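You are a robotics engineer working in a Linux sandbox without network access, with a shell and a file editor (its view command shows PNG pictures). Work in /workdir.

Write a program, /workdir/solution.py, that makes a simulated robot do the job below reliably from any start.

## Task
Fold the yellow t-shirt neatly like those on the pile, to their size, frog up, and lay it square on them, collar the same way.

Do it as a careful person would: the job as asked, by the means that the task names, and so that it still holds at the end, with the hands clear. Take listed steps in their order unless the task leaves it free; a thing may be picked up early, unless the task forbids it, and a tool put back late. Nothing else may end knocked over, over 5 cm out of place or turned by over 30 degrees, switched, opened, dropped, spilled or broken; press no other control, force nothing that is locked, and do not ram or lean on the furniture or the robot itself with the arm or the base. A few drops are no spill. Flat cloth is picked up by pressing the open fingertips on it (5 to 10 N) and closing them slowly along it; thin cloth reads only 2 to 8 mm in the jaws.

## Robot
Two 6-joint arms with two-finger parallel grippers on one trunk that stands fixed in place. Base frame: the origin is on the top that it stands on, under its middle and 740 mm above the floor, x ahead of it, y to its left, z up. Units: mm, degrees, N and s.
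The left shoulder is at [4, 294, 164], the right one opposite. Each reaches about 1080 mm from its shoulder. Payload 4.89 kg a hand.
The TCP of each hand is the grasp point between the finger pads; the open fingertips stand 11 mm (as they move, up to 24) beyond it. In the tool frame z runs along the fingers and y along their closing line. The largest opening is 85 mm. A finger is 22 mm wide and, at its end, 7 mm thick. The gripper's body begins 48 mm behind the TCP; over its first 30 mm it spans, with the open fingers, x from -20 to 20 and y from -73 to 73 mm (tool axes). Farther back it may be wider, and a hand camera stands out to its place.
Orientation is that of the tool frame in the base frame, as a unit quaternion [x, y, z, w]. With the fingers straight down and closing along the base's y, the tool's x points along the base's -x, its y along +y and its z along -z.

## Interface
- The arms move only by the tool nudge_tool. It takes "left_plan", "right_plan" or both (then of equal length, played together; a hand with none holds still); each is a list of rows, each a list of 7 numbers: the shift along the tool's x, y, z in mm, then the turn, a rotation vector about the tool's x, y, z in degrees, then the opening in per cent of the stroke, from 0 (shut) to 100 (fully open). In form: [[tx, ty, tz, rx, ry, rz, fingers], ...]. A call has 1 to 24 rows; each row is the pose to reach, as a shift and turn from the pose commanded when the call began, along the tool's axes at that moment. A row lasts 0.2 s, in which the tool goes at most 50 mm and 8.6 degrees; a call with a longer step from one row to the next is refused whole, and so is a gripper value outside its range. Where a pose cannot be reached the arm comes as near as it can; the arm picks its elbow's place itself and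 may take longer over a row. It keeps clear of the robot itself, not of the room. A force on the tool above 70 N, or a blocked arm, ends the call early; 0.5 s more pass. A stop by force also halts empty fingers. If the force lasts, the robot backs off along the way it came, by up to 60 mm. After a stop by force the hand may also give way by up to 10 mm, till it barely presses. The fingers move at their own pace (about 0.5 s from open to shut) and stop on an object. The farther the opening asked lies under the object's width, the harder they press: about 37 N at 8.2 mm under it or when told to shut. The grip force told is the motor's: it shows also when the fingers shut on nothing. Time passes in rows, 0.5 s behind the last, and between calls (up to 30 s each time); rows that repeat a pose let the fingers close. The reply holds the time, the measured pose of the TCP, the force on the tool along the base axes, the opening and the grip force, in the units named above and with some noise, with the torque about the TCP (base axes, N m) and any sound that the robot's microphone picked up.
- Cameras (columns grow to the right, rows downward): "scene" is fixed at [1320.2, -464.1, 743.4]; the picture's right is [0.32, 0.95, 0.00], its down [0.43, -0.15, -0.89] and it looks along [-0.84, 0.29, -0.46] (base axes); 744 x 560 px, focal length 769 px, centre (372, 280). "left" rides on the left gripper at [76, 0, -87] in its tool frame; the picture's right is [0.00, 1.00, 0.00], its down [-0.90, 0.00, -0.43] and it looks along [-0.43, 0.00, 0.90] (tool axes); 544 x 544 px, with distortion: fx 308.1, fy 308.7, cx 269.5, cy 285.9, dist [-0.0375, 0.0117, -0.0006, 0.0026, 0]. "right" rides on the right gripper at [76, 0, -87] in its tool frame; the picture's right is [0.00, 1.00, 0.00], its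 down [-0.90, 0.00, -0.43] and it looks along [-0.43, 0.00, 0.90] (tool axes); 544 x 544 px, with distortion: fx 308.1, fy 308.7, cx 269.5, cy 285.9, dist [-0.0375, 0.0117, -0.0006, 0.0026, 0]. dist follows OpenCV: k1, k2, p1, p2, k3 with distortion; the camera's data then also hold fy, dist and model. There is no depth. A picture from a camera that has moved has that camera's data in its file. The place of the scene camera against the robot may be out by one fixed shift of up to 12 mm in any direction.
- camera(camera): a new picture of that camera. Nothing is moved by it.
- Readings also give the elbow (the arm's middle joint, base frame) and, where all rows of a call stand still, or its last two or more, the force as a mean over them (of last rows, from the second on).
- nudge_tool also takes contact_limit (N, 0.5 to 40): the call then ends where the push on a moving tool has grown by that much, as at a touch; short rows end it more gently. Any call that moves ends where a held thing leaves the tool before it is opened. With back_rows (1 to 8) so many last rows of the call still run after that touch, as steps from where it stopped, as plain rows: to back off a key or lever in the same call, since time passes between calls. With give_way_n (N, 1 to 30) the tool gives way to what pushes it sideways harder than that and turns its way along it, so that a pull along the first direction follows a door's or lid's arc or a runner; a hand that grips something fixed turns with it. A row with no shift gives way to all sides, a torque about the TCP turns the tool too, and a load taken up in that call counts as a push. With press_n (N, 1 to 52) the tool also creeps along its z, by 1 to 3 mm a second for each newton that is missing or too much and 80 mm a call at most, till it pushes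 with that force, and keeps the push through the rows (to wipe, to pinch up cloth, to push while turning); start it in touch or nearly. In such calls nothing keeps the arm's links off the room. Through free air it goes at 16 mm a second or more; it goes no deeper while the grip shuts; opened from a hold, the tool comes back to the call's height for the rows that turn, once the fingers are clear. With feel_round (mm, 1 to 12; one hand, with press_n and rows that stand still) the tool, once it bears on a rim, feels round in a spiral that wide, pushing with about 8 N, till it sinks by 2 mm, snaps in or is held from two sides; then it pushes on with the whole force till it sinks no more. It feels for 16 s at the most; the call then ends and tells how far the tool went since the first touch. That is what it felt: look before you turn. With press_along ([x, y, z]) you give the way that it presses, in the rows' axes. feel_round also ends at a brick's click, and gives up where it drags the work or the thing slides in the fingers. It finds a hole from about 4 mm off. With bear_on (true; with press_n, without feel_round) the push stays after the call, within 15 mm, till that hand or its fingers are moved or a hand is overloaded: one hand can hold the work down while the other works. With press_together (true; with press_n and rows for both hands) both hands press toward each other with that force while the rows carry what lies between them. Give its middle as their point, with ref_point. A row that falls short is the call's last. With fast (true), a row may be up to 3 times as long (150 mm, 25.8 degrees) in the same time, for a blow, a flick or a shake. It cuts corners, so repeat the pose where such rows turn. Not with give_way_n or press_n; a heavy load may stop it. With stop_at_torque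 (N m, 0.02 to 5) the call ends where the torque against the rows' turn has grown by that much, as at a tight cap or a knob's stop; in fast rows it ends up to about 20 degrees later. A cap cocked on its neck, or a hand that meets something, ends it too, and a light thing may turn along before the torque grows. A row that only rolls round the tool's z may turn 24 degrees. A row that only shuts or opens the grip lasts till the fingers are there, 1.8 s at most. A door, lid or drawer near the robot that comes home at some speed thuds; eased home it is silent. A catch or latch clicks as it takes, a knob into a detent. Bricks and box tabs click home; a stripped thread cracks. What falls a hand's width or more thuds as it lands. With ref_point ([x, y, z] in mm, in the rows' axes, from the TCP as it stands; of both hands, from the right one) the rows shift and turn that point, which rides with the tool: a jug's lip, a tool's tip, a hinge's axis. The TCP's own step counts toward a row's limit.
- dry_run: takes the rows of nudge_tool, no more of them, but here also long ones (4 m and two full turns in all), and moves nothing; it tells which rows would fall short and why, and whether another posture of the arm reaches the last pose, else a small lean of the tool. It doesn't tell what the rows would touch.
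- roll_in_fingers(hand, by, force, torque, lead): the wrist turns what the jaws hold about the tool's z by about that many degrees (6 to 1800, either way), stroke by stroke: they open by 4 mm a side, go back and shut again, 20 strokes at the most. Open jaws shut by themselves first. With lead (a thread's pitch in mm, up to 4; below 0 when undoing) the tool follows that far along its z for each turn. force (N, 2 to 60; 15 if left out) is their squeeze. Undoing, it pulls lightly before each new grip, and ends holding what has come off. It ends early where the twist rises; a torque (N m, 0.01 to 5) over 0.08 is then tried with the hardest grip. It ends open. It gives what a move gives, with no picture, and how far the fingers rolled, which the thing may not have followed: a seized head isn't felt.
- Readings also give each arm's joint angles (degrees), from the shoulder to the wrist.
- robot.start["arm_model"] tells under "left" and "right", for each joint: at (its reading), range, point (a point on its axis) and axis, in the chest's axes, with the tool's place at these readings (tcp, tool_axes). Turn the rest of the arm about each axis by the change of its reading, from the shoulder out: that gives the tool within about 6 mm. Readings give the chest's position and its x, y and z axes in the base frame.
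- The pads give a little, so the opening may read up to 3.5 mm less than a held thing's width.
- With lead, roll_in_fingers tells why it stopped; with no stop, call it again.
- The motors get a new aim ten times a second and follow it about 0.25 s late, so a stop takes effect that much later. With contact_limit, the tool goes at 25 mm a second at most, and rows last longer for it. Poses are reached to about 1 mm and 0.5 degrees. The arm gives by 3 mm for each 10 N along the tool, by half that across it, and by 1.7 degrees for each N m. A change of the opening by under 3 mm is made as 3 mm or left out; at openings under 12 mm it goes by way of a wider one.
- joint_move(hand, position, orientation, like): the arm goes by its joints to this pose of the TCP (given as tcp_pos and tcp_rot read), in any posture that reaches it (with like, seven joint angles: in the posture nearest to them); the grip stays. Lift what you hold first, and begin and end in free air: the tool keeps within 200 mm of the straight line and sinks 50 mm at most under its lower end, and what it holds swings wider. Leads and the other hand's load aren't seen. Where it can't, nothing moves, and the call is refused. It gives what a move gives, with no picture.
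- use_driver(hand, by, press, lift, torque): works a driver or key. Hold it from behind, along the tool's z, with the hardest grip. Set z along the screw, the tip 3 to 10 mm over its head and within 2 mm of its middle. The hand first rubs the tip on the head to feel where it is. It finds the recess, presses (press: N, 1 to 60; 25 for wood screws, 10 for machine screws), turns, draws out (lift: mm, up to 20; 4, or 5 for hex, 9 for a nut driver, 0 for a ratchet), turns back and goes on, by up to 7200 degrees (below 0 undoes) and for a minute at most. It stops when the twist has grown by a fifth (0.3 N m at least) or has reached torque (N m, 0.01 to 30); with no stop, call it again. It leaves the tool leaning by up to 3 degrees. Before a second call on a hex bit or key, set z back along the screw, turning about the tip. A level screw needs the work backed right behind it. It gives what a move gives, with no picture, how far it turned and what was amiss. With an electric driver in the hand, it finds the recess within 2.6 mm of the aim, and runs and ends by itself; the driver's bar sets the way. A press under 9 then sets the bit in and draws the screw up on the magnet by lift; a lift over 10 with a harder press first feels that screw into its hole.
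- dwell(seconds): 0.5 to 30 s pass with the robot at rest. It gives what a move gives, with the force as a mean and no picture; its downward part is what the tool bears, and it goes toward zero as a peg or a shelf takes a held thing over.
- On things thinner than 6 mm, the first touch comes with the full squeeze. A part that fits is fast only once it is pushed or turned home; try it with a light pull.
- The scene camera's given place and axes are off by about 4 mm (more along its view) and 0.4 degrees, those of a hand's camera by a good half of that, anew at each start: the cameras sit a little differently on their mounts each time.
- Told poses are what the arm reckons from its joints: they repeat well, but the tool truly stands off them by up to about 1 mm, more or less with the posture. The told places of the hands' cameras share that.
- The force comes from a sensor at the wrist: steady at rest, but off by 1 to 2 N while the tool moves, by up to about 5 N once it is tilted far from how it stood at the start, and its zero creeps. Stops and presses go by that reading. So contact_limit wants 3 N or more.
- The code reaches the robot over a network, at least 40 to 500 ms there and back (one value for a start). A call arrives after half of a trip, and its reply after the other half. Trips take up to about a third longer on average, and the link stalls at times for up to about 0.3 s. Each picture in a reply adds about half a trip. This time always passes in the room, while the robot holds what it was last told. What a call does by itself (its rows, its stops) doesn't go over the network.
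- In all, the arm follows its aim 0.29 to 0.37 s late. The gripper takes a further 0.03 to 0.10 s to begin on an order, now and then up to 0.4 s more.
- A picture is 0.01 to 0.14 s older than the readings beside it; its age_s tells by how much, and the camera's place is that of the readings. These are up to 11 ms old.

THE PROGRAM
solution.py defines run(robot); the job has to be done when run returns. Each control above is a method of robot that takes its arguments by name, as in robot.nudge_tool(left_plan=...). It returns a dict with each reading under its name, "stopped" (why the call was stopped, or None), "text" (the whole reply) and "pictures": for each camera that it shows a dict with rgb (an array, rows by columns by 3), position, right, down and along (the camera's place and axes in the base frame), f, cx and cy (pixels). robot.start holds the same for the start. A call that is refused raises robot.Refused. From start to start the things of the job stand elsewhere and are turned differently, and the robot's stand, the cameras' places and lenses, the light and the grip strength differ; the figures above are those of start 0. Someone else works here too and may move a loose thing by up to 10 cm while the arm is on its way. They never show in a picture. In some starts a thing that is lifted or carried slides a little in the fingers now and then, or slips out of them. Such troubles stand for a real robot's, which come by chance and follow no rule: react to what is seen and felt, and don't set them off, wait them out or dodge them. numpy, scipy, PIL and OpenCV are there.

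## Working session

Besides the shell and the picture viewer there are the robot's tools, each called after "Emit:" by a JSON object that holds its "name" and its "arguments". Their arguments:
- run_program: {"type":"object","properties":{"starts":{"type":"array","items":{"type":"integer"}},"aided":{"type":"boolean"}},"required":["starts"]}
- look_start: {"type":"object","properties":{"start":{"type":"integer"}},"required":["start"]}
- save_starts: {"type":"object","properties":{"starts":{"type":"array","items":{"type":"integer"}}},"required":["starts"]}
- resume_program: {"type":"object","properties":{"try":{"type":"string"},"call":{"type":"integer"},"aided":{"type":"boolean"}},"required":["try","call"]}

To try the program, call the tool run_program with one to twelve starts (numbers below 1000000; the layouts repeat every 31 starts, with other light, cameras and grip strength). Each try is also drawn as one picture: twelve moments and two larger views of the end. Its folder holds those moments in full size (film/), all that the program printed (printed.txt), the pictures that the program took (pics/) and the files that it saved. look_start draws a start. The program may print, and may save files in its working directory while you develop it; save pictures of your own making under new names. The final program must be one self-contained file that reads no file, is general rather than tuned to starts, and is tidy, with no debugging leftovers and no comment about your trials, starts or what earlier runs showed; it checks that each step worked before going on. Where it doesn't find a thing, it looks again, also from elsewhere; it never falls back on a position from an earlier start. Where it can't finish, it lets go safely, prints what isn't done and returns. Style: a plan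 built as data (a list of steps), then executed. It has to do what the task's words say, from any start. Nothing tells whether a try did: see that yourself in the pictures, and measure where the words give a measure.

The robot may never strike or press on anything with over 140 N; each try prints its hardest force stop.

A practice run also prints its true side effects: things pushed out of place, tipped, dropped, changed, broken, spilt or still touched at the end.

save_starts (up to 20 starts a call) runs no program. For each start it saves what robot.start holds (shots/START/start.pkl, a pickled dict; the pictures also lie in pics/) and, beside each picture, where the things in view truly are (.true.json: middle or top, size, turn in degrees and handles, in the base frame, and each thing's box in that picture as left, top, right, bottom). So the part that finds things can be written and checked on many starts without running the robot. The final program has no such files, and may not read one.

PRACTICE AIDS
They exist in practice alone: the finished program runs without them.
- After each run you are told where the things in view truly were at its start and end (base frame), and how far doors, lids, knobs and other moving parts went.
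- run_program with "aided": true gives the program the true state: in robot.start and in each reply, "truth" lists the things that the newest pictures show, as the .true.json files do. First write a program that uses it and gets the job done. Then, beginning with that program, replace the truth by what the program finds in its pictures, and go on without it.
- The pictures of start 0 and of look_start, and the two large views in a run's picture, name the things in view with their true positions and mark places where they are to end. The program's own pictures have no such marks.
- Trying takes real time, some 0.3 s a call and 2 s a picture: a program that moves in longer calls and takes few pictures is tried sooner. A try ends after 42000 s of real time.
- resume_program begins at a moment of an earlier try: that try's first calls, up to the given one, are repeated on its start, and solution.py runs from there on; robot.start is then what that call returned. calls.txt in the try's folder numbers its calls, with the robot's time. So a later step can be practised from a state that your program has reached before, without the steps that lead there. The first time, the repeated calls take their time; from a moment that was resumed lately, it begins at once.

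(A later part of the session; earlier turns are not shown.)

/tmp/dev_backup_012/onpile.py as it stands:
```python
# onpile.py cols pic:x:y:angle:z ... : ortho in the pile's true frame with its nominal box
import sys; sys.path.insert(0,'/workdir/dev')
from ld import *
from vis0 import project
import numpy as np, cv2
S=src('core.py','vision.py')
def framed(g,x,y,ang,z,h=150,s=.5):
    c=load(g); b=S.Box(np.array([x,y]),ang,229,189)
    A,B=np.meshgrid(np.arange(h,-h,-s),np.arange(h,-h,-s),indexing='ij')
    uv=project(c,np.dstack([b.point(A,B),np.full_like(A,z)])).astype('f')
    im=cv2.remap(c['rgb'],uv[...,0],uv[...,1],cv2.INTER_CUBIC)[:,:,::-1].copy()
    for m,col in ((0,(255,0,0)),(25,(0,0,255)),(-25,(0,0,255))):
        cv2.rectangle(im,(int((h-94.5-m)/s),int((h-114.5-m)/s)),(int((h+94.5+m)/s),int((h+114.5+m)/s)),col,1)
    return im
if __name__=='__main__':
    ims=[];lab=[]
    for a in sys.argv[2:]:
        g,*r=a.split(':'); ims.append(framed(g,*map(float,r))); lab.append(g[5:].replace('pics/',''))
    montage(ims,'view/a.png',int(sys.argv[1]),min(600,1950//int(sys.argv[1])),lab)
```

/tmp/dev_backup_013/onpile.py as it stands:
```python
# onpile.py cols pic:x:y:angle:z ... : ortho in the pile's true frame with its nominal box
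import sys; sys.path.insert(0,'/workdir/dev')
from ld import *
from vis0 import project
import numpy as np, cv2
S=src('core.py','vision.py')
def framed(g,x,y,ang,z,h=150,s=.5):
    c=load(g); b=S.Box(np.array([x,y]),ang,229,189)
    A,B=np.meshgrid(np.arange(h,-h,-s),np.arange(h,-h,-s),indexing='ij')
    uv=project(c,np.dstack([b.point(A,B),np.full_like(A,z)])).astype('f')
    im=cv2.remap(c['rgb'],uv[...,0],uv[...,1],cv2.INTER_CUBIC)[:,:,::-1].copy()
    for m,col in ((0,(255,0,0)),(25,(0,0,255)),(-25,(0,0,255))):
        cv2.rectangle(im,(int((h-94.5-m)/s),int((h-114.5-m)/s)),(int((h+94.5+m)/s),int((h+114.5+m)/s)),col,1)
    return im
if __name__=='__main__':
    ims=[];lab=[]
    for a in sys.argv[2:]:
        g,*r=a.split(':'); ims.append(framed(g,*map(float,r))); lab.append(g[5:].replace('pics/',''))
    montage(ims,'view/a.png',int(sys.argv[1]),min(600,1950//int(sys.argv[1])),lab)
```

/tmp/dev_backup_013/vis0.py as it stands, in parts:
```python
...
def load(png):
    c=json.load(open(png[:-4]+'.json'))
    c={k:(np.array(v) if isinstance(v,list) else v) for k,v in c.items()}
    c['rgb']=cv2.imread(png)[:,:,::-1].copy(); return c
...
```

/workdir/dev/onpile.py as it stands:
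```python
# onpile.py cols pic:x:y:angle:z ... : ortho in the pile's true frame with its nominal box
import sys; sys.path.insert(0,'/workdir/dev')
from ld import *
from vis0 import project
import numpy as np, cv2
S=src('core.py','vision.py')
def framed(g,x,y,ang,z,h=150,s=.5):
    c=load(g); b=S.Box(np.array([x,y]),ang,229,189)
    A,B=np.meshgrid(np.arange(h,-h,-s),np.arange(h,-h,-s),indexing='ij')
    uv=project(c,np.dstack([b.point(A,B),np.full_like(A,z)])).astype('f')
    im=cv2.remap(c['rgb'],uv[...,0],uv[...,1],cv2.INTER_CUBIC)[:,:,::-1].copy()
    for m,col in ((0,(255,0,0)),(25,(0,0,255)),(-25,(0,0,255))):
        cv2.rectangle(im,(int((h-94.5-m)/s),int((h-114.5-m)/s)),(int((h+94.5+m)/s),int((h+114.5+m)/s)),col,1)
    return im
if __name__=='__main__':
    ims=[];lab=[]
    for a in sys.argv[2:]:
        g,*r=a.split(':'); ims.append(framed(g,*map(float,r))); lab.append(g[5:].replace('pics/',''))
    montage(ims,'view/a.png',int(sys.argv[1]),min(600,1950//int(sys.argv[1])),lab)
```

View /workdir/view/b.png

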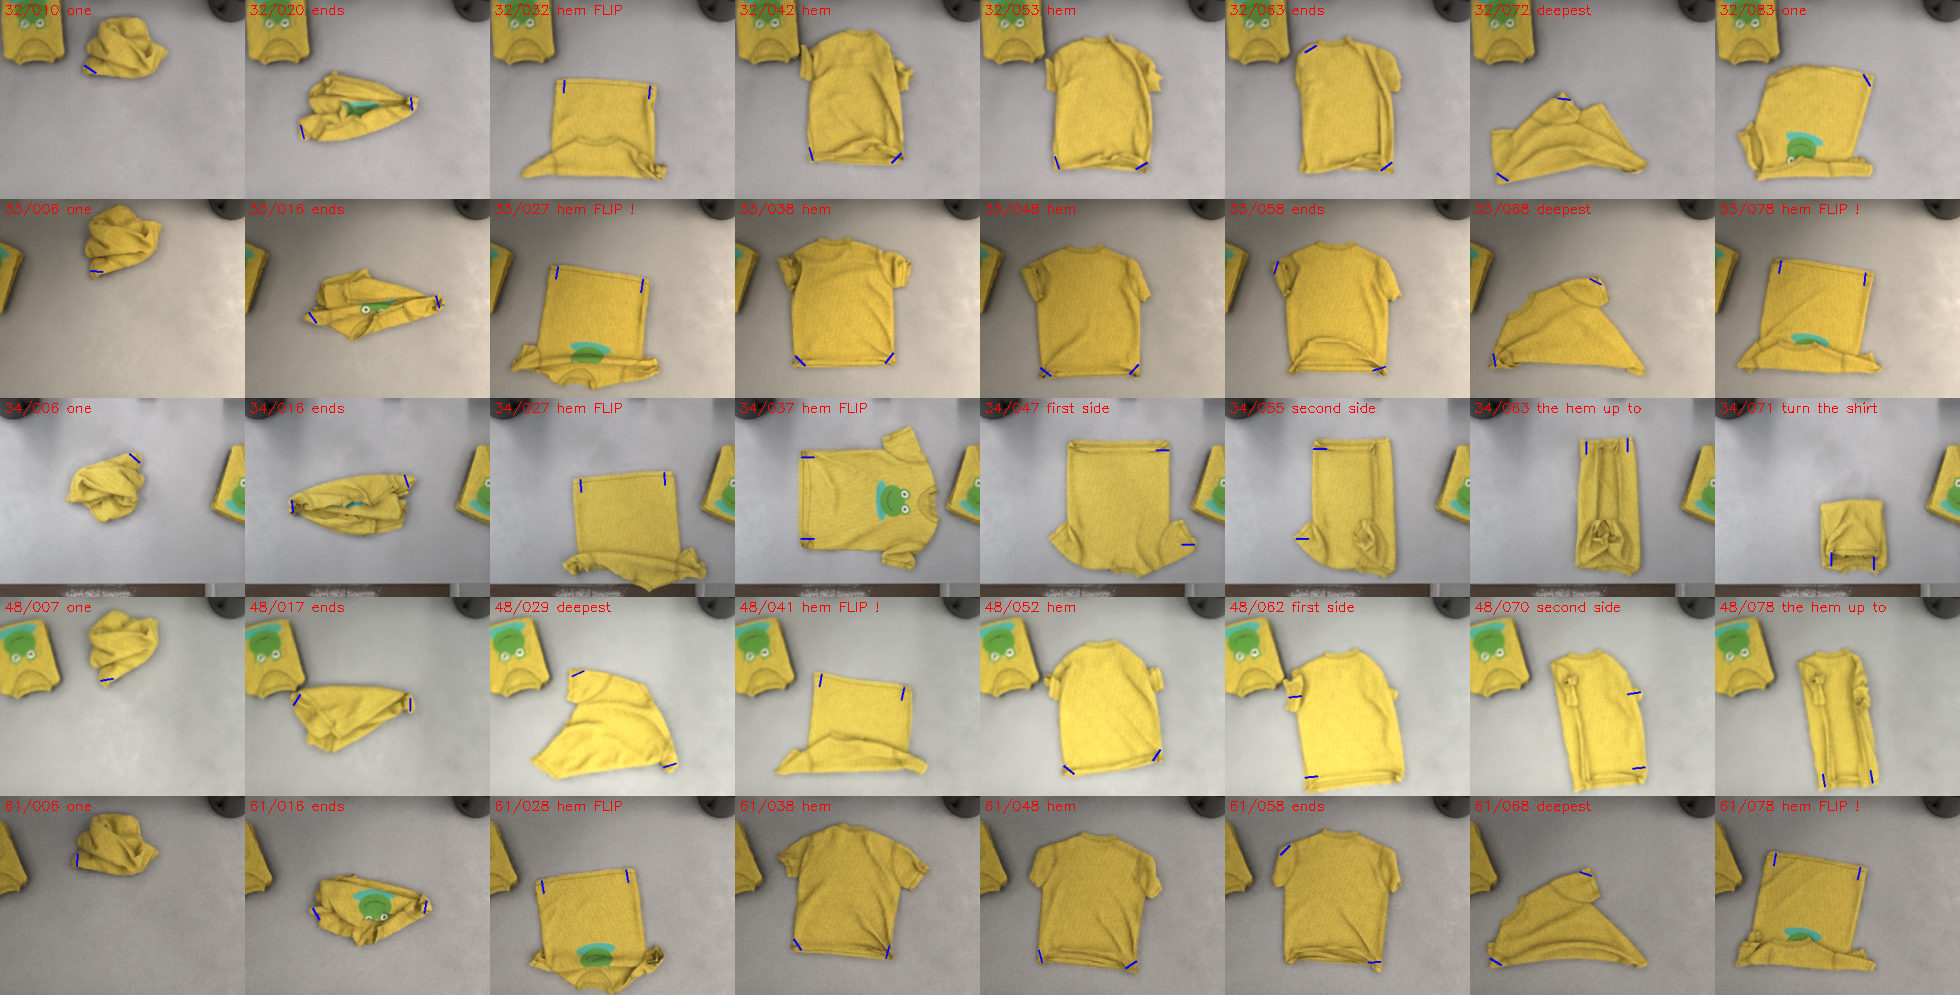

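```bash
cd /workdir; ls runs/013_start31 runs/013_start31/film; cat runs/013_start31/printed.txt | head -30; tail -5 runs/013_start31/calls.txt | cut -c1-300; grep "pic right" runs/013_start31/log.txt | tail -3;  grep "pic right" runs/013_start40/log.txt | tail -3; python3 - <<'E'
import json,glob
for g in sorted(glob.glob('shots/0/pics/*scene*.true.json')):
    for t in json.load(open(g))['things']:
        print({k:v for k,v in t.items() if k!='box'})
E
```

```text
runs/013_start31:
calls.txt
film
film.png
log.txt
pics
printed.txt
solution.py

runs/013_start31/film:
00_0s.png
01_15s.png
02_33s.png
03_53s.png
04_65s.png
05_79s.png
06_94s.png
07_108s.png
08_124s.png
09_149s.png
10_167s.png
11_181s.png
The shirt lies folded on the pile.
64 174.8 s nudge_tool
65 176.2 s nudge_tool
66 180.5 s nudge_tool
67 180.6 s camera
68 180.8 s camera
#54 pic right {"centre": [504.0, -20.0, 14.0], "corners": [[404.0, 70.0, 5.0], [406.0, -108.0, 10.0], [609.0, -111.0, 8.0], [624.0, 64.0, 5.0]], "top_z": 48.0, "own_corners": [[574.0, -80.0, 29.0], [592.0, 26.0, 15.0], [536.0, -19.0, 13.0], [529.0, 1.0, 32.0]], "lies_open": 0.29, "neck": [626.0, -16.0, 2.0]}
#62 pic right {"centre": [301.0, 287.0, 58.0], "corners": [[184.0, 298.0, 79.0], [284.0, 163.0, 60.0], [419.0, 258.0, 56.0], [330.0, 411.0, 50.0]], "top_z": 84.0, "own_corners": [[269.0, 197.0, 60.0], [223.0, 276.0, 62.0], [280.0, 285.0, 61.0], [264.0, 282.0, 54.0]], "lies_open": 0.25, "neck": [225.0, 228.0, 65.0]}
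#68 pic right {"centre": [295.0, 283.0, 57.0], "corners": [[171.0, 290.0, 50.0], [260.0, 156.0, 53.0], [416.0, 257.0, 48.0], [324.0, 407.0, 57.0]], "top_z": 80.0, "own_corners": [[257.0, 189.0, 52.0], [216.0, 270.0, 59.0], [274.0, 281.0, 61.0], [260.0, 279.0, 52.0]], "lies_open": 0.26, "neck": [216.0, 223.0, 50.0]}
#47 pic right {"centre": [492.0, -176.0, 14.0], "corners": [[370.0, -227.0, 21.0], [585.0, -288.0, 4.0], [631.0, -125.0, 6.0], [423.0, -60.0, 15.0]], "top_z": 44.0, "own_corners": [[541.0, -265.0, 23.0], [588.0, -162.0, 16.0], [512.0, -138.0, 16.0], [487.0, -230.0, 14.0]], "lies_open": 0.3, "neck": [614.0, -203.0, 2.0]}
#55 pic right {"centre": [479.0, 191.0, 59.0], "corners": [[390.0, 109.0, 50.0], [559.0, 102.0, 56.0], [579.0, 274.0, 54.0], [385.0, 283.0, 51.0]], "top_z": 96.0, "own_corners": [[400.0, 120.0, 59.0], [397.0, 227.0, 60.0], [483.0, 222.0, 52.0], [463.0, 153.0, 54.0]], "lies_open": 0.24, "neck": [394.0, 195.0, 61.0]}
#60 pic right {"centre": [477.0, 191.0, 58.0], "corners": [[380.0, 116.0, 59.0], [560.0, 102.0, 55.0], [577.0, 273.0, 57.0], [385.0, 285.0, 47.0]], "top_z": 89.0, "own_corners": [[401.0, 121.0, 51.0], [394.0, 227.0, 55.0], [482.0, 223.0, 52.0], [463.0, 153.0, 53.0]], "lies_open": 0.25, "neck": [389.0, 193.0, 51.0]}
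{'name': 'yellow t-shirt', 'centre': [414.0, -74.0, 26.0], 'corners': [[291.0, -18.0, 8.0], [416.0, -189.0, 8.0], [531.0, -73.0, 5.0], [450.0, 20.0, 31.0]], 'top_z': 73.0, 'own_corners': [[395.0, -73.0, 1.0], [445.0, -117.0, 1.0], [477.0, -145.0, 5.0], [329.0, -24.0, 1.0]], 'lies_open': 0.24, 'neck': [450.0, -183.0, 1.0]}
{'name': 'empty portion cup', 'centre': [534.0, -584.0, 15.0], 'size': [42.0, 41.0, 30.0], 'yaw': 90.0, 'tilt': 0, 'foot_top_z': [0.0, 30.0]}
{'name': 'empty portion cup', 'centre': [590.0, -610.0, 15.0], 'size': [42.0, 41.0, 30.0], 'yaw': 90.0, 'tilt': 0, 'foot_top_z': [0.0, 30.0]}
{'name': 'empty portion cup', 'centre': [450.0, -616.0, 15.0], 'size': [42.0, 41.0, 30.0], 'yaw': 90.0, 'tilt': 0, 'foot_top_z': [0.0, 30.0]}
{'name': 'empty baking case', 'centre': [580.0, -720.0, 15.0], 'size': [77.0, 75.0, 29.0], 'yaw': 90.0, 'tilt': 0, 'foot_top_z': [0.0, 29.0]}
{'name': 'empty baking case', 'centre': [488.0, -706.0, 15.0], 'size': [77.0, 75.0, 29.0], 'yaw': 90.0, 'tilt': 0, 'foot_top_z': [0.0, 29.0]}
{'name': 'sprinkle dish', 'centre': [320.0, -620.0, 23.0], 'size': [90.0, 88.0, 46.0], 'yaw': 90.0, 'tilt': 0, 'foot_top_z': [0.0, 46.0]}
```

```bash
cd /workdir; python3 - <<'E'
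import json,glob
seen=0
for g in sorted(glob.glob('shots/*/pics/*.true.json')):
    for t in json.load(open(g))['things']:
        if t['name'].startswith('folded') and seen<6:
            print(g,{k:v for k,v in t.items() if k!='box'}); seen+=1
E
python3 dev/onpile.py 3 runs/013_start31/pics/005_left.png:307:285:214:42 runs/013_start31/pics/061_left.png:307:285:214:62 runs/013_start31/pics/067_left.png:307:285:214:62
```

```text
shots/10/pics/000_left.true.json {'name': 'folded yellow t-shirt', 'centre': [424.0, 325.0, 31.0], 'size': [189.0, 229.0, 21.0], 'yaw': 109.0, 'tilt': 0, 'foot_top_z': [21.0, 42.0]}
shots/10/pics/000_left.true.json {'name': 'folded yellow t-shirt', 'centre': [422.0, 330.0, 10.0], 'size': [189.0, 229.0, 21.0], 'yaw': 107.0, 'tilt': 0, 'foot_top_z': [-2.0, 22.0]}
shots/10/pics/000_right.true.json {'name': 'folded yellow t-shirt', 'centre': [424.0, 325.0, 31.0], 'size': [189.0, 229.0, 21.0], 'yaw': 109.0, 'tilt': 0, 'foot_top_z': [21.0, 42.0]}
shots/10/pics/000_right.true.json {'name': 'folded yellow t-shirt', 'centre': [422.0, 330.0, 10.0], 'size': [189.0, 229.0, 21.0], 'yaw': 107.0, 'tilt': 0, 'foot_top_z': [-2.0, 22.0]}
shots/10/pics/000_scene.true.json {'name': 'folded yellow t-shirt', 'centre': [424.0, 325.0, 31.0], 'size': [189.0, 229.0, 21.0], 'yaw': 109.0, 'tilt': 0, 'foot_top_z': [21.0, 42.0]}
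shots/10/pics/000_scene.true.json {'name': 'folded yellow t-shirt', 'centre': [422.0, 330.0, 10.0], 'size': [189.0, 229.0, 21.0], 'yaw': 107.0, 'tilt': 0, 'foot_top_z': [-2.0, 22.0]}Traceback (most recent call last):
  File "/workdir/dev/onpile.py", line 18, in <module>
    g,*r=a.split(':'); ims.append(framed(g,*map(float,r))); lab.append(g[5:].replace('pics/',''))
                                  ~~~~~~^^^^^^^^^^^^^^^^^
  File "/workdir/dev/onpile.py", line 8, in framed
    c=load(g); b=S.Box(np.array([x,y]),ang,229,189)
  File "/workdir/dev/vis0.py", line 3, in load
    c=json.load(open(png[:-4]+'.json'))
                ~~~~^^^^^^^^^^^^^^^^^^
FileNotFoundError: [Errno 2] No such file or directory: 'runs/013_start31/pics/061_left.json'
```

View /workdir/view/a.png

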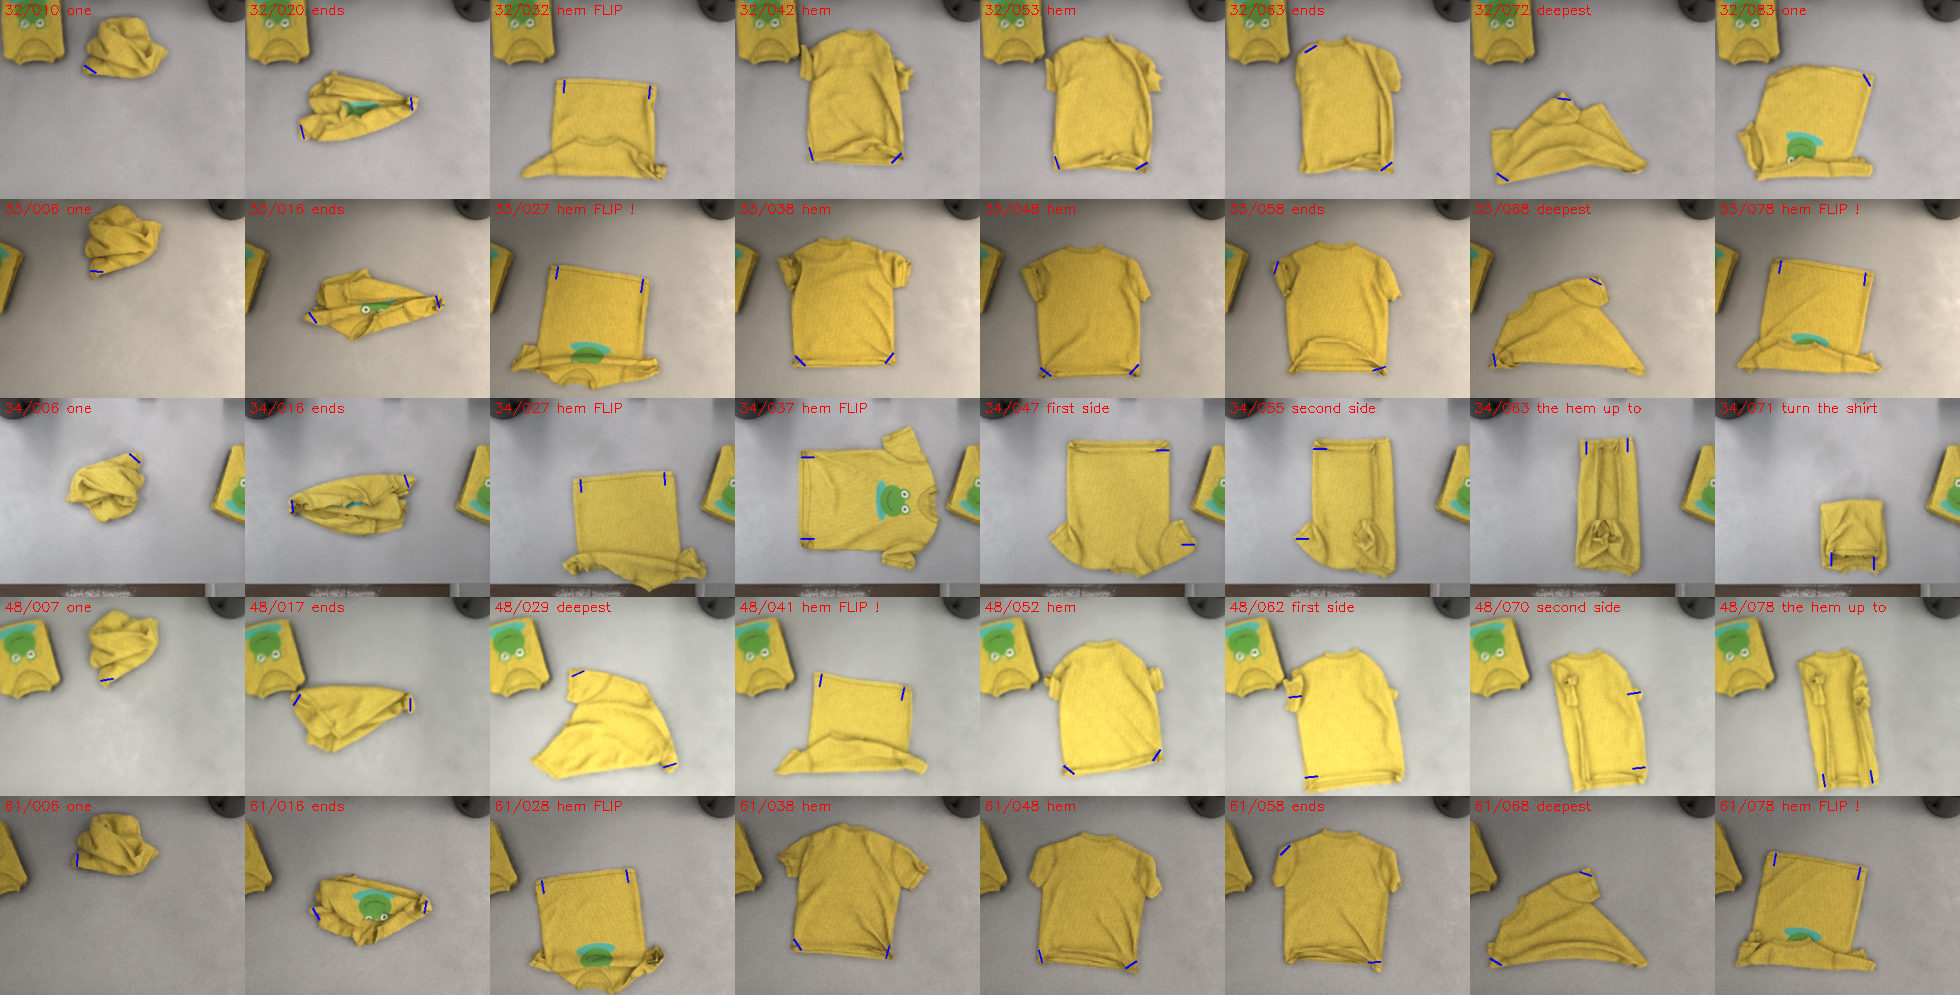

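View /workdir/runs/013_start31/film.png

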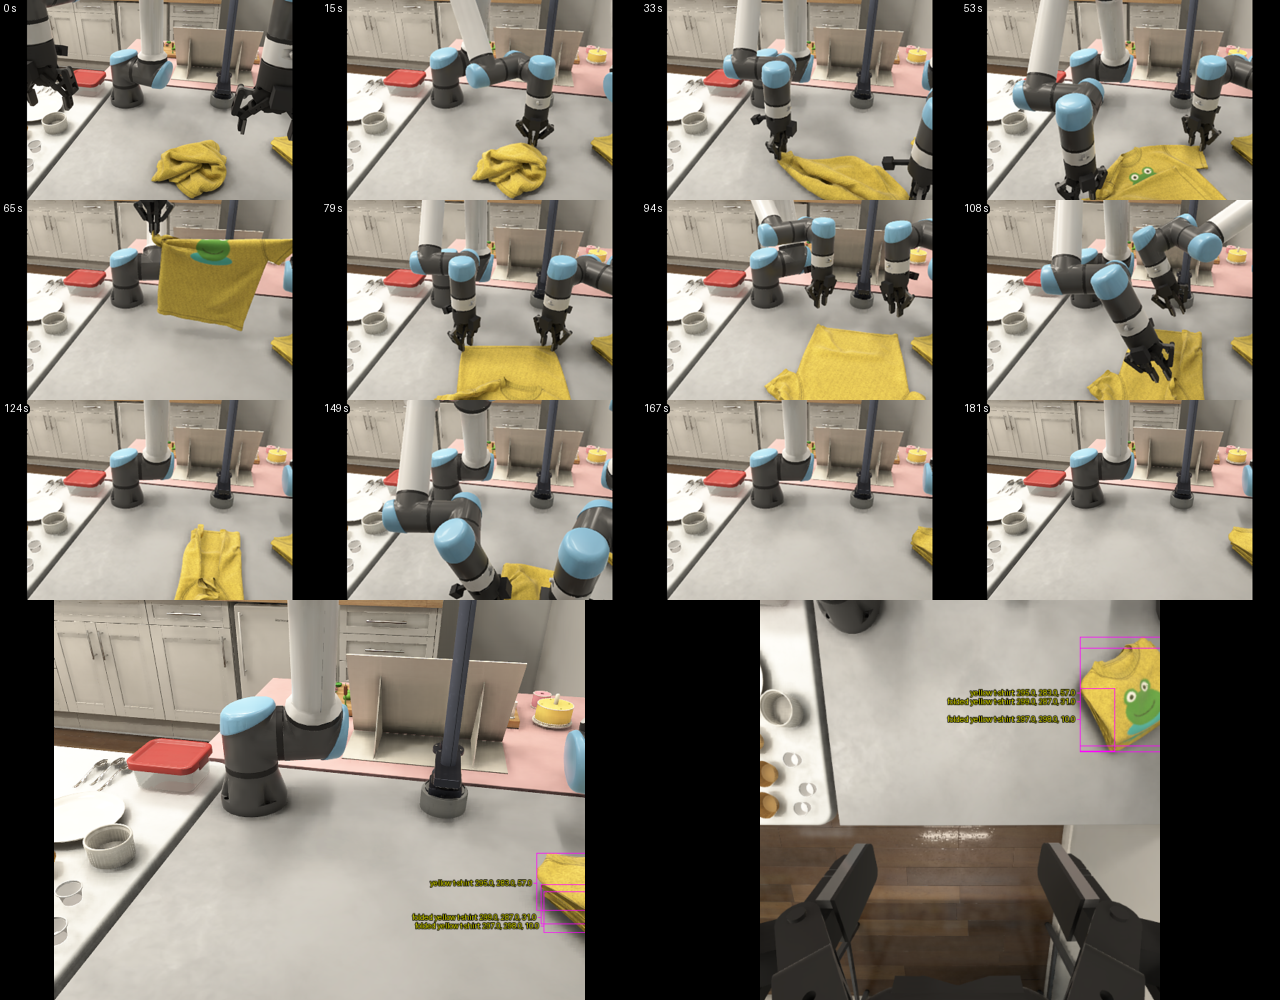

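```bash
cd /workdir; ls runs/013_start31/pics/*left.png | tail -4;  ls runs/013_start40/pics/*left.png | tail -4; grep -n "^pile" runs/013_start40/log.txt; L=($(ls runs/013_start31/pics/*left.png | tail -3)); M=($(ls runs/013_start40/pics/*left.png | tail -3)); python3 dev/onpile.py 3 ${L[0]}:303:285:215:42 ${L[1]}:301:286:215:62 ${L[2]}:299:287:215:62 ${M[0]}:478:190:178:42 ${M[1]}:478:190:178:62 ${M[2]}:478:190:178:62
```

```text
runs/013_start31/pics/064_left.png
runs/013_start31/pics/072_left.png
runs/013_start31/pics/083_left.png
runs/013_start31/pics/090_left.png
runs/013_start40/pics/055_left.png
runs/013_start40/pics/063_left.png
runs/013_start40/pics/073_left.png
runs/013_start40/pics/080_left.png
9:pile Box(middle=array([462.4, 182.7]), angle=-180.925758647391, length=214.0, width=182.0) edge 643.0
```

View /workdir/view/a.png

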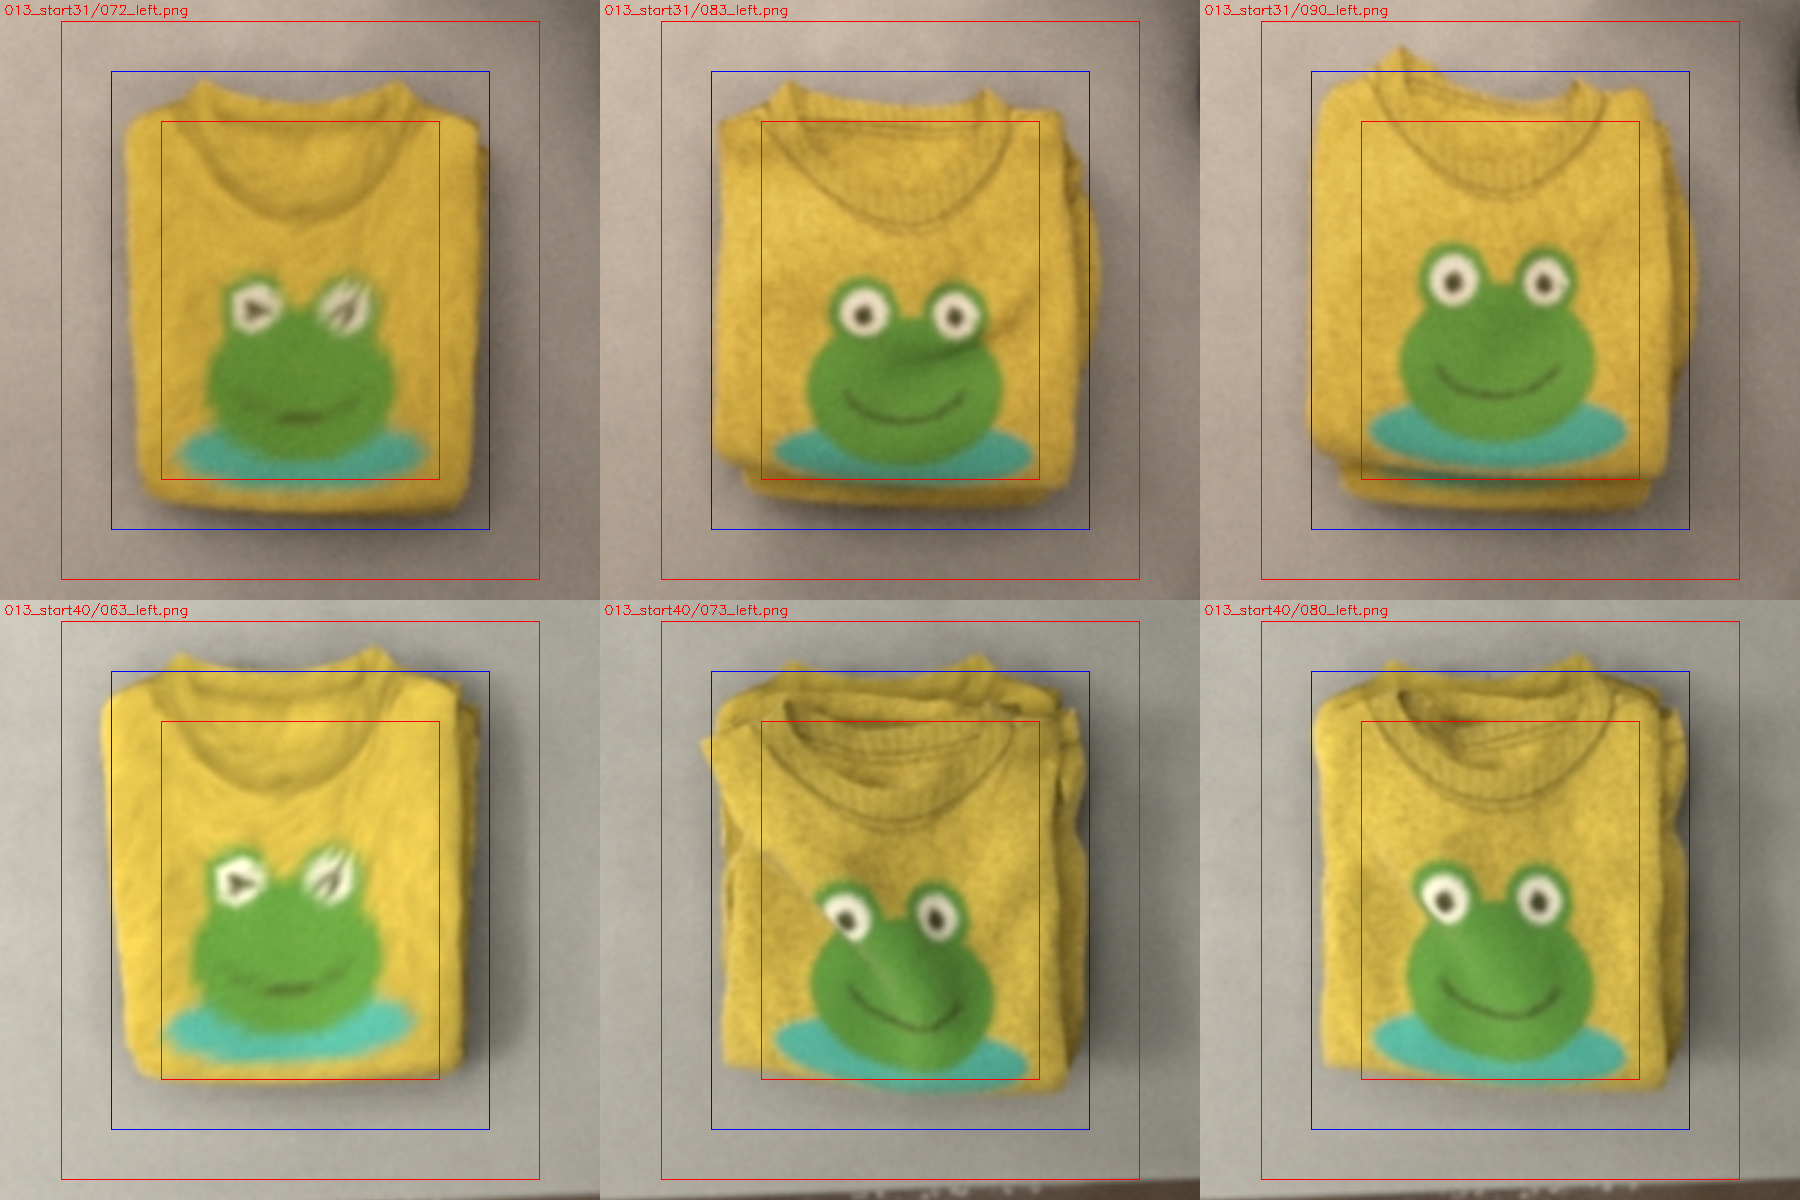

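```bash
cd /workdir; ls runs/013_start40/film runs/012_start27/pics/*scene* runs/012_start27/film; sed -n '/STEP turn/,$p' runs/013_start40/log.txt | cut -c1-220 | head -40;  sed -n '/STEP turn/,$p' runs/013_start31/log.txt | cut -c1-220 | head -20
```

```text
runs/012_start27/pics/083_scene.json
runs/012_start27/pics/083_scene.png
runs/012_start27/pics/091_scene.json
runs/012_start27/pics/091_scene.png

runs/012_start27/film:
00_88s.png
01_96s.png
02_109s.png
03_116s.png
04_124s.png
05_132s.png
06_149s.png
07_157s.png
08_164s.png
09_174s.png
10_197s.png
11_207s.png

runs/013_start40/film:
00_0s.png
01_16s.png
02_34s.png
03_47s.png
04_62s.png
05_77s.png
06_92s.png
07_107s.png
08_125s.png
09_143s.png
10_161s.png
11_172s.png
STEP turn the shirt over onto the pile
packet -28.869152834571807 211.53239789513833 -7.412532266614157 170.6613786881764 48.240172041533754
take 1 room 11 {'left': (array([ 599.2, -141.6]), -105), 'right': (array([ 557.7, -267.1]), 75)}
#48 t=140.2 (+6.4) real=38 rows=17  
      left tip [ 599.1 -141.5   11.4] yaw -105 lean [ 9.7 -2.7] F [-0.1, -0.1, -0.8] w 47.1 gf 0.0
      right tip [ 556.2 -269.5   15.3] yaw 75 lean [  4.4 -21.6] F [-0.6, 0.1, 1.0] w 47.9 gf 0.0
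#49 t=142.7 (+2.5) real=180 rows=4 {'press_n': 7.0} 
      left tip [ 597.4 -142.4    5.7] yaw -106 lean [ 9.5 -2.4] F [-2.5, 0.8, 18.4] w 4.9 gf 27.1
      right tip [ 556.7 -266.9    7.2] yaw 75 lean [  4.4 -21.7] F [-1.5, -0.4, 5.8] w 3.4 gf 34.8
#50 t=148.1 (+5.4) real=366 rows=17  
      left tip [512.5  42.1 252.1] yaw -100 lean [-0.2 -0.1] F [-0.3, -0.9, -0.5] w 4.6 gf 34.9
      right tip [483.3 -87.2 258.1] yaw 80 lean [  0.2 -17.7] F [-0.7, -0.2, 0.1] w 3.4 gf 34.7
#51 t=153.2 (+5.1) real=303 rows=17  
      left tip [517.8 247.1 184.9] yaw -92 lean [-14.    0.5] F [-0.2, 0.0, -0.5] w 4.6 gf 35.0
      right tip [505.8 117.3 187.6] yaw 88 lean [-23.  -17.1] F [-1.6, -0.9, 0.2] w 3.0 gf 34.8
#52 t=157.2 (+4.0) real=250 rows=16  
      left tip [375.  253.  130.7] yaw -92 lean [-18.3  -8.7] F [-0.5, 0.6, -0.9] w 30.4 gf 0.0
      right tip [364.  120.6 137. ] yaw 88 lean [-27.1 -26.7] F [-2.1, -0.9, 0.0] w 30.4 gf 0.0
#53 t=160.9 (+3.7) real=17 rows=14  
      left tip [491.2 268.5 397. ] yaw -0 lean [11.9  0.1] F [0.0, -0.2, -0.9] w 84.7 gf 0.1
      right tip [ 491.5 -148.3  544.4] yaw -0 lean [11.8  0.1] F [0.6, 0.1, 0.4] w 85.1 gf 0.1
#54 pic left {"centre": [479.0, 191.0, 59.0], "corners": [[390.0, 109.0, 50.0], [559.0, 102.0, 56.0], [579.0, 274.0, 54.0], [385.0, 283.0, 51.0]], "top_z": 96.0, "own_corners": [[400.0, 120.0, 59.0], [397.0, 227.0, 60.0]
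#55 pic right {"centre": [479.0, 191.0, 59.0], "corners": [[390.0, 109.0, 50.0], [559.0, 102.0, 56.0], [579.0, 274.0, 54.0], [385.0, 283.0, 51.0]], "top_z": 96.0, "own_corners": [[400.0, 120.0, 59.0], [397.0, 227.0, 60.0
on pile [-18.6 -11.1] -4.6206893085526985 8.67959228541875
STEP smooth the shoulders
take 1 room 12 {'right': (array([403.4, 121.4]), 88), 'left': (array([407.2, 249.4]), -92)}
#56 t=166.0 (+5.1) real=42 rows=15  
      left tip [407.8 250.2  54.1] yaw -92 lean [-0.2  0. ] F [-0.1, -0.1, 0.1] w 0.0 gf 28.2
      right tip [402.5 120.1  56.5] yaw 88 lean [  0.4 -17.9] F [-0.6, -0.7, 2.4] w 0.0 gf 26.5
#57 t=168.2 (+2.2) real=96 rows=7  
      left tip [367.4 251.3 124.3] yaw -92 lean [-0.3  0. ] F [-0.4, -0.1, -0.5] w 0.0 gf 27.8
      right tip [364.1 122.3 127. ] yaw 88 lean [  0.2 -17.9] F [-0.9, 0.1, 0.4] w 0.0 gf 26.2
#58 t=171.7 (+3.5) real=11 rows=13  
      left tip [490.3 268.3 398. ] yaw -0 lean [11.9 -0.4] F [-0.1, -0.1, -1.1] w 85.1 gf 0.1
      right tip [ 492.1 -148.4  543.8] yaw 0 lean [11.9 -0.1] F [1.0, 0.3, 0.5] w 84.7 gf 0.1
#59 pic left {"centre": [477.0, 191.0, 58.0], "corners": [[380.0, 116.0, 59.0], [560.0, 102.0, 55.0], [577.0, 273.0, 57.0], [385.0, 285.0, 47.0]], "top_z": 89.0, "own_corners": [[401.0, 121.0, 51.0], [394.0, 227.0, 55.0]
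#60 pic right {"centre": [477.0, 191.0, 58.0], "corners": [[380.0, 116.0, 59.0], [560.0, 102.0, 55.0], [577.0, 273.0, 57.0], [385.0, 285.0, 47.0]], "top_z": 89.0, "own_corners": [[401.0, 121.0, 51.0], [394.0, 227.0, 55.0
on pile [-11.8  -7.1] -1.6682096426069393 9.818300847609322
wall 1798456089.7281094
STEP turn the shirt over onto the pile
packet -26.07400883592932 212.11399707680002 1.50705293323211 168.6880059127293 46.0
take 1 room 7 {'left': (array([592.4,  50.4]), -89), 'right': (array([590.5, -81.6]), 91)}
#55 t=146.2 (+6.3) real=80 rows=15  
      left tip [592.3  50.8  11.2] yaw -89 lean [10.1  0.1] F [0.4, -0.4, 0.4] w 45.5 gf 0.1
      right tip [591.3 -82.3  15.2] yaw 90 lean [ 10.  -19.8] F [-1.8, -0.2, 0.6] w 45.9 gf 0.1
#56 t=148.6 (+2.4) real=171 rows=4 {'press_n': 7.0} 
      left tip [591.2  49.2   5. ] yaw -89 lean [10.3  0.1] F [-1.5, -0.6, 17.9] w 8.2 gf 43.6
      right tip [590.7 -78.9   6.6] yaw 91 lean [  9.9 -20.2] F [-1.6, 0.1, 9.0] w 7.3 gf 19.5
#57 t=153.9 (+5.3) real=387 rows=19  
      left tip [400.3 247.6 251.8] yaw -71 lean [-0.1  0.1] F [0.1, -1.4, -0.5] w 7.6 gf 41.6
      right tip [439.5 121.2 256.6] yaw 109 lean [  0.  -17.8] F [-1.4, 0.6, -0.8] w 6.9 gf 18.1
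#58 t=158.2 (+4.3) real=261 rows=18  
      left tip [280.4 350.  161.5] yaw -56 lean [ -3.6 -28.1] F [1.7, -0.5, 0.7] w 7.3 gf 40.5
      right tip [352.6 239.3 161.3] yaw 124 lean [ 14.1 -28. ] F [-3.2, 1.4, -1.3] w 6.9 gf 16.4
#59 t=162.6 (+4.4) real=280 rows=18  
      left tip [189.9 287.5 140.4] yaw -56 lean [ -8.8 -53.8] F [1.7, -0.1, -0.3] w 30.0 gf 0.1
      right tip [261.9 177.8 133.2] yaw 124 lean [ 17.9 -45. ] F [-2.5, -0.7, -0.6] w 30.0 gf 0.1
#60 t=167.3 (+4.7) real=18 rows=19  
      left tip [373.5 285.8 405.1] yaw -0 lean [12.1 -9. ] F [0.5, -0.1, -0.1] w 85.1 gf 0.0
```

```bash
cd /workdir; python3 - <<'E'
from PIL import Image
fs=['runs/013_start40/film/09_143s.png','runs/013_start40/film/10_161s.png','runs/013_start40/film/11_172s.png','runs/012_start27/pics/083_scene.png','runs/012_start27/pics/091_scene.png','runs/012_start27/film/11_207s.png']
ims=[Image.open(f).convert('RGB') for f in fs]
print([i.size for i in ims])
W=Image.new('RGB',(3*640,2*482))
for k,i in enumerate(ims): W.paste(i.resize((640,482)),((k%3)*640,(k//3)*482))
W.save('view/a.png')
E
```

```text
[(640, 400), (640, 400), (640, 400), (744, 560), (744, 560), (640, 400)]
```

View /workdir/view/a.png

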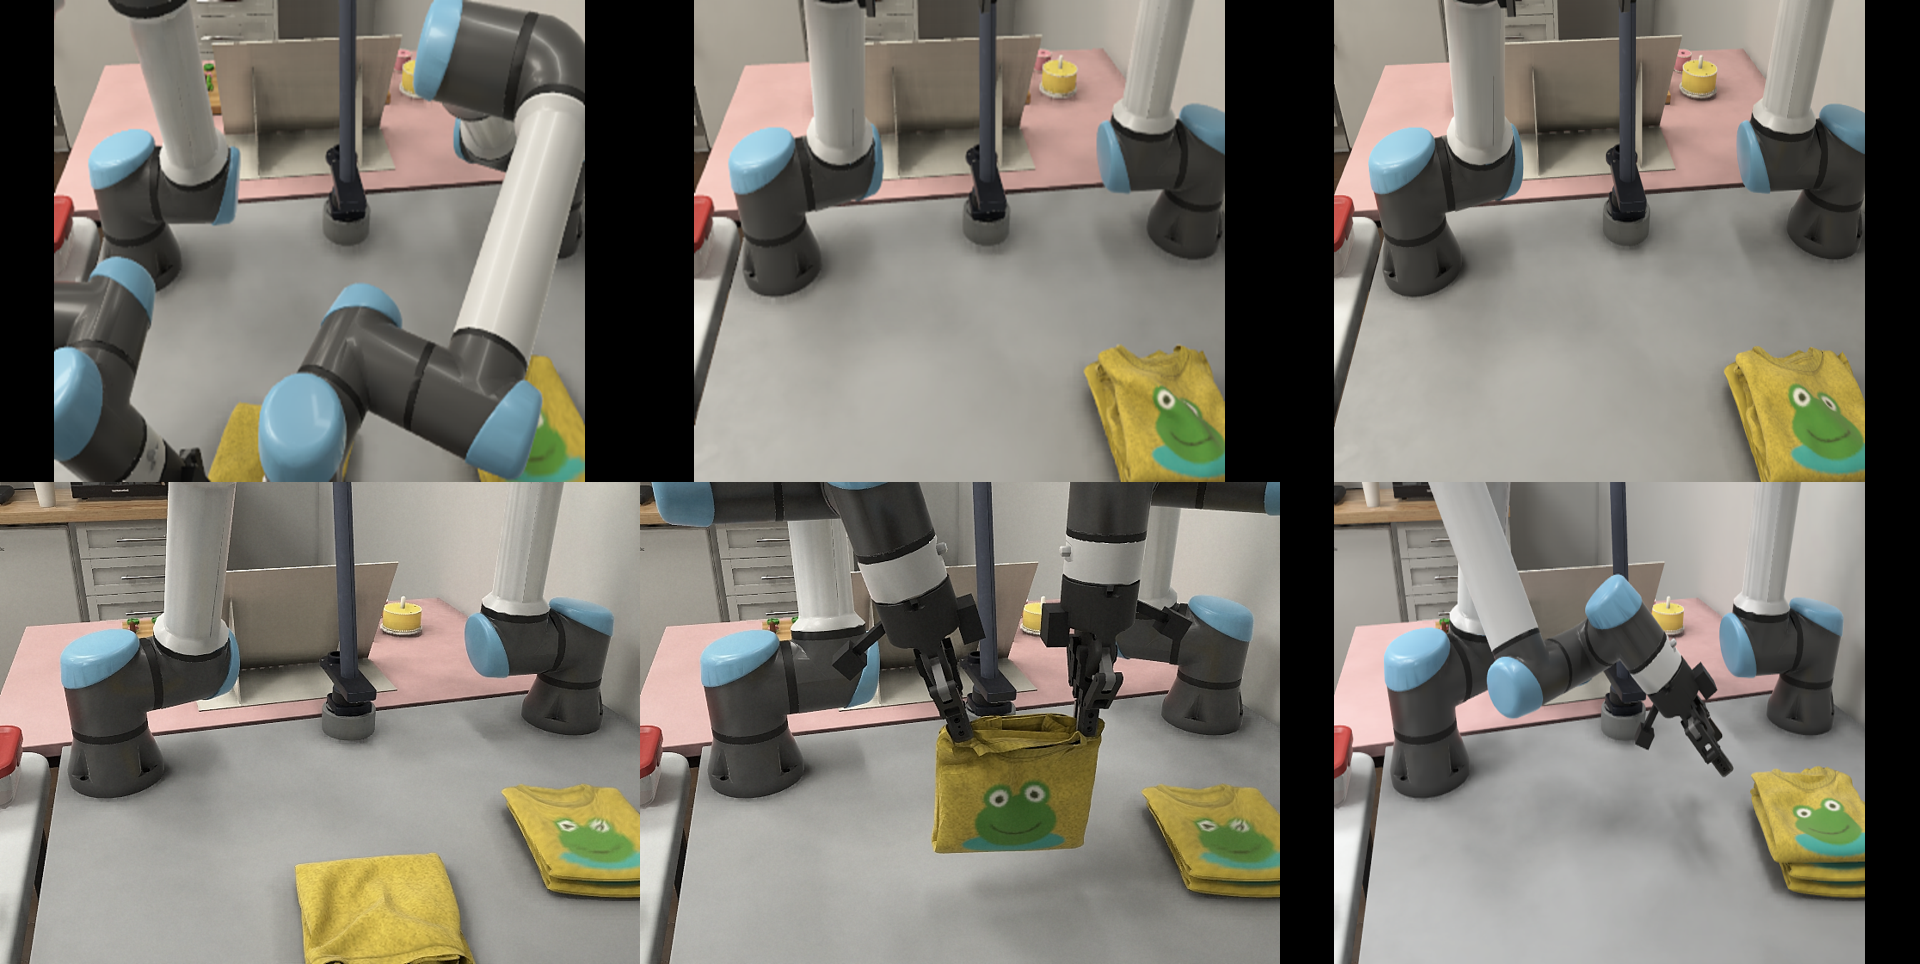

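```bash
cd /workdir; grep -n -B3 -A1 "pic scene" runs/012_start27/log.txt | cut -c1-420; sed -n '/STEP turn/,$p' runs/012_start27/log.txt | cut -c1-200 | head -14
```

```text
16-#6 t=163.4 (+3.3) real=133 rows=11  
17-      left tip [463.5 -45.9 234.2] yaw -100 lean [-0.2 -0.1] F [0.1, -0.5, 0.0] w 7.1 gf 14.4
18-      right tip [ 444.4 -178.2  238. ] yaw 81 lean [ -0.4 -18. ] F [-0.6, 1.0, -1.6] w 6.5 gf 35.2
19:#7 pic scene {"centre": [444.0, -111.0, 160.0], "corners": [[404.0, -204.0, 84.0], [447.0, -208.0, 235.0], [471.0, -26.0, 248.0], [428.0, -21.0, 69.0]], "top_z": 260.0, "own_corners": [[451.0, -150.0, 257.0], [461.0, -81.0, 251.0], [457.0, -63.0, 165.0], [427.0, -105.0, 184.0]], "lies_open": 0.09, "neck": [477.0, -117.0, 233.0]}
20-#8 t=168.9 (+5.5) real=180 rows=18  
```

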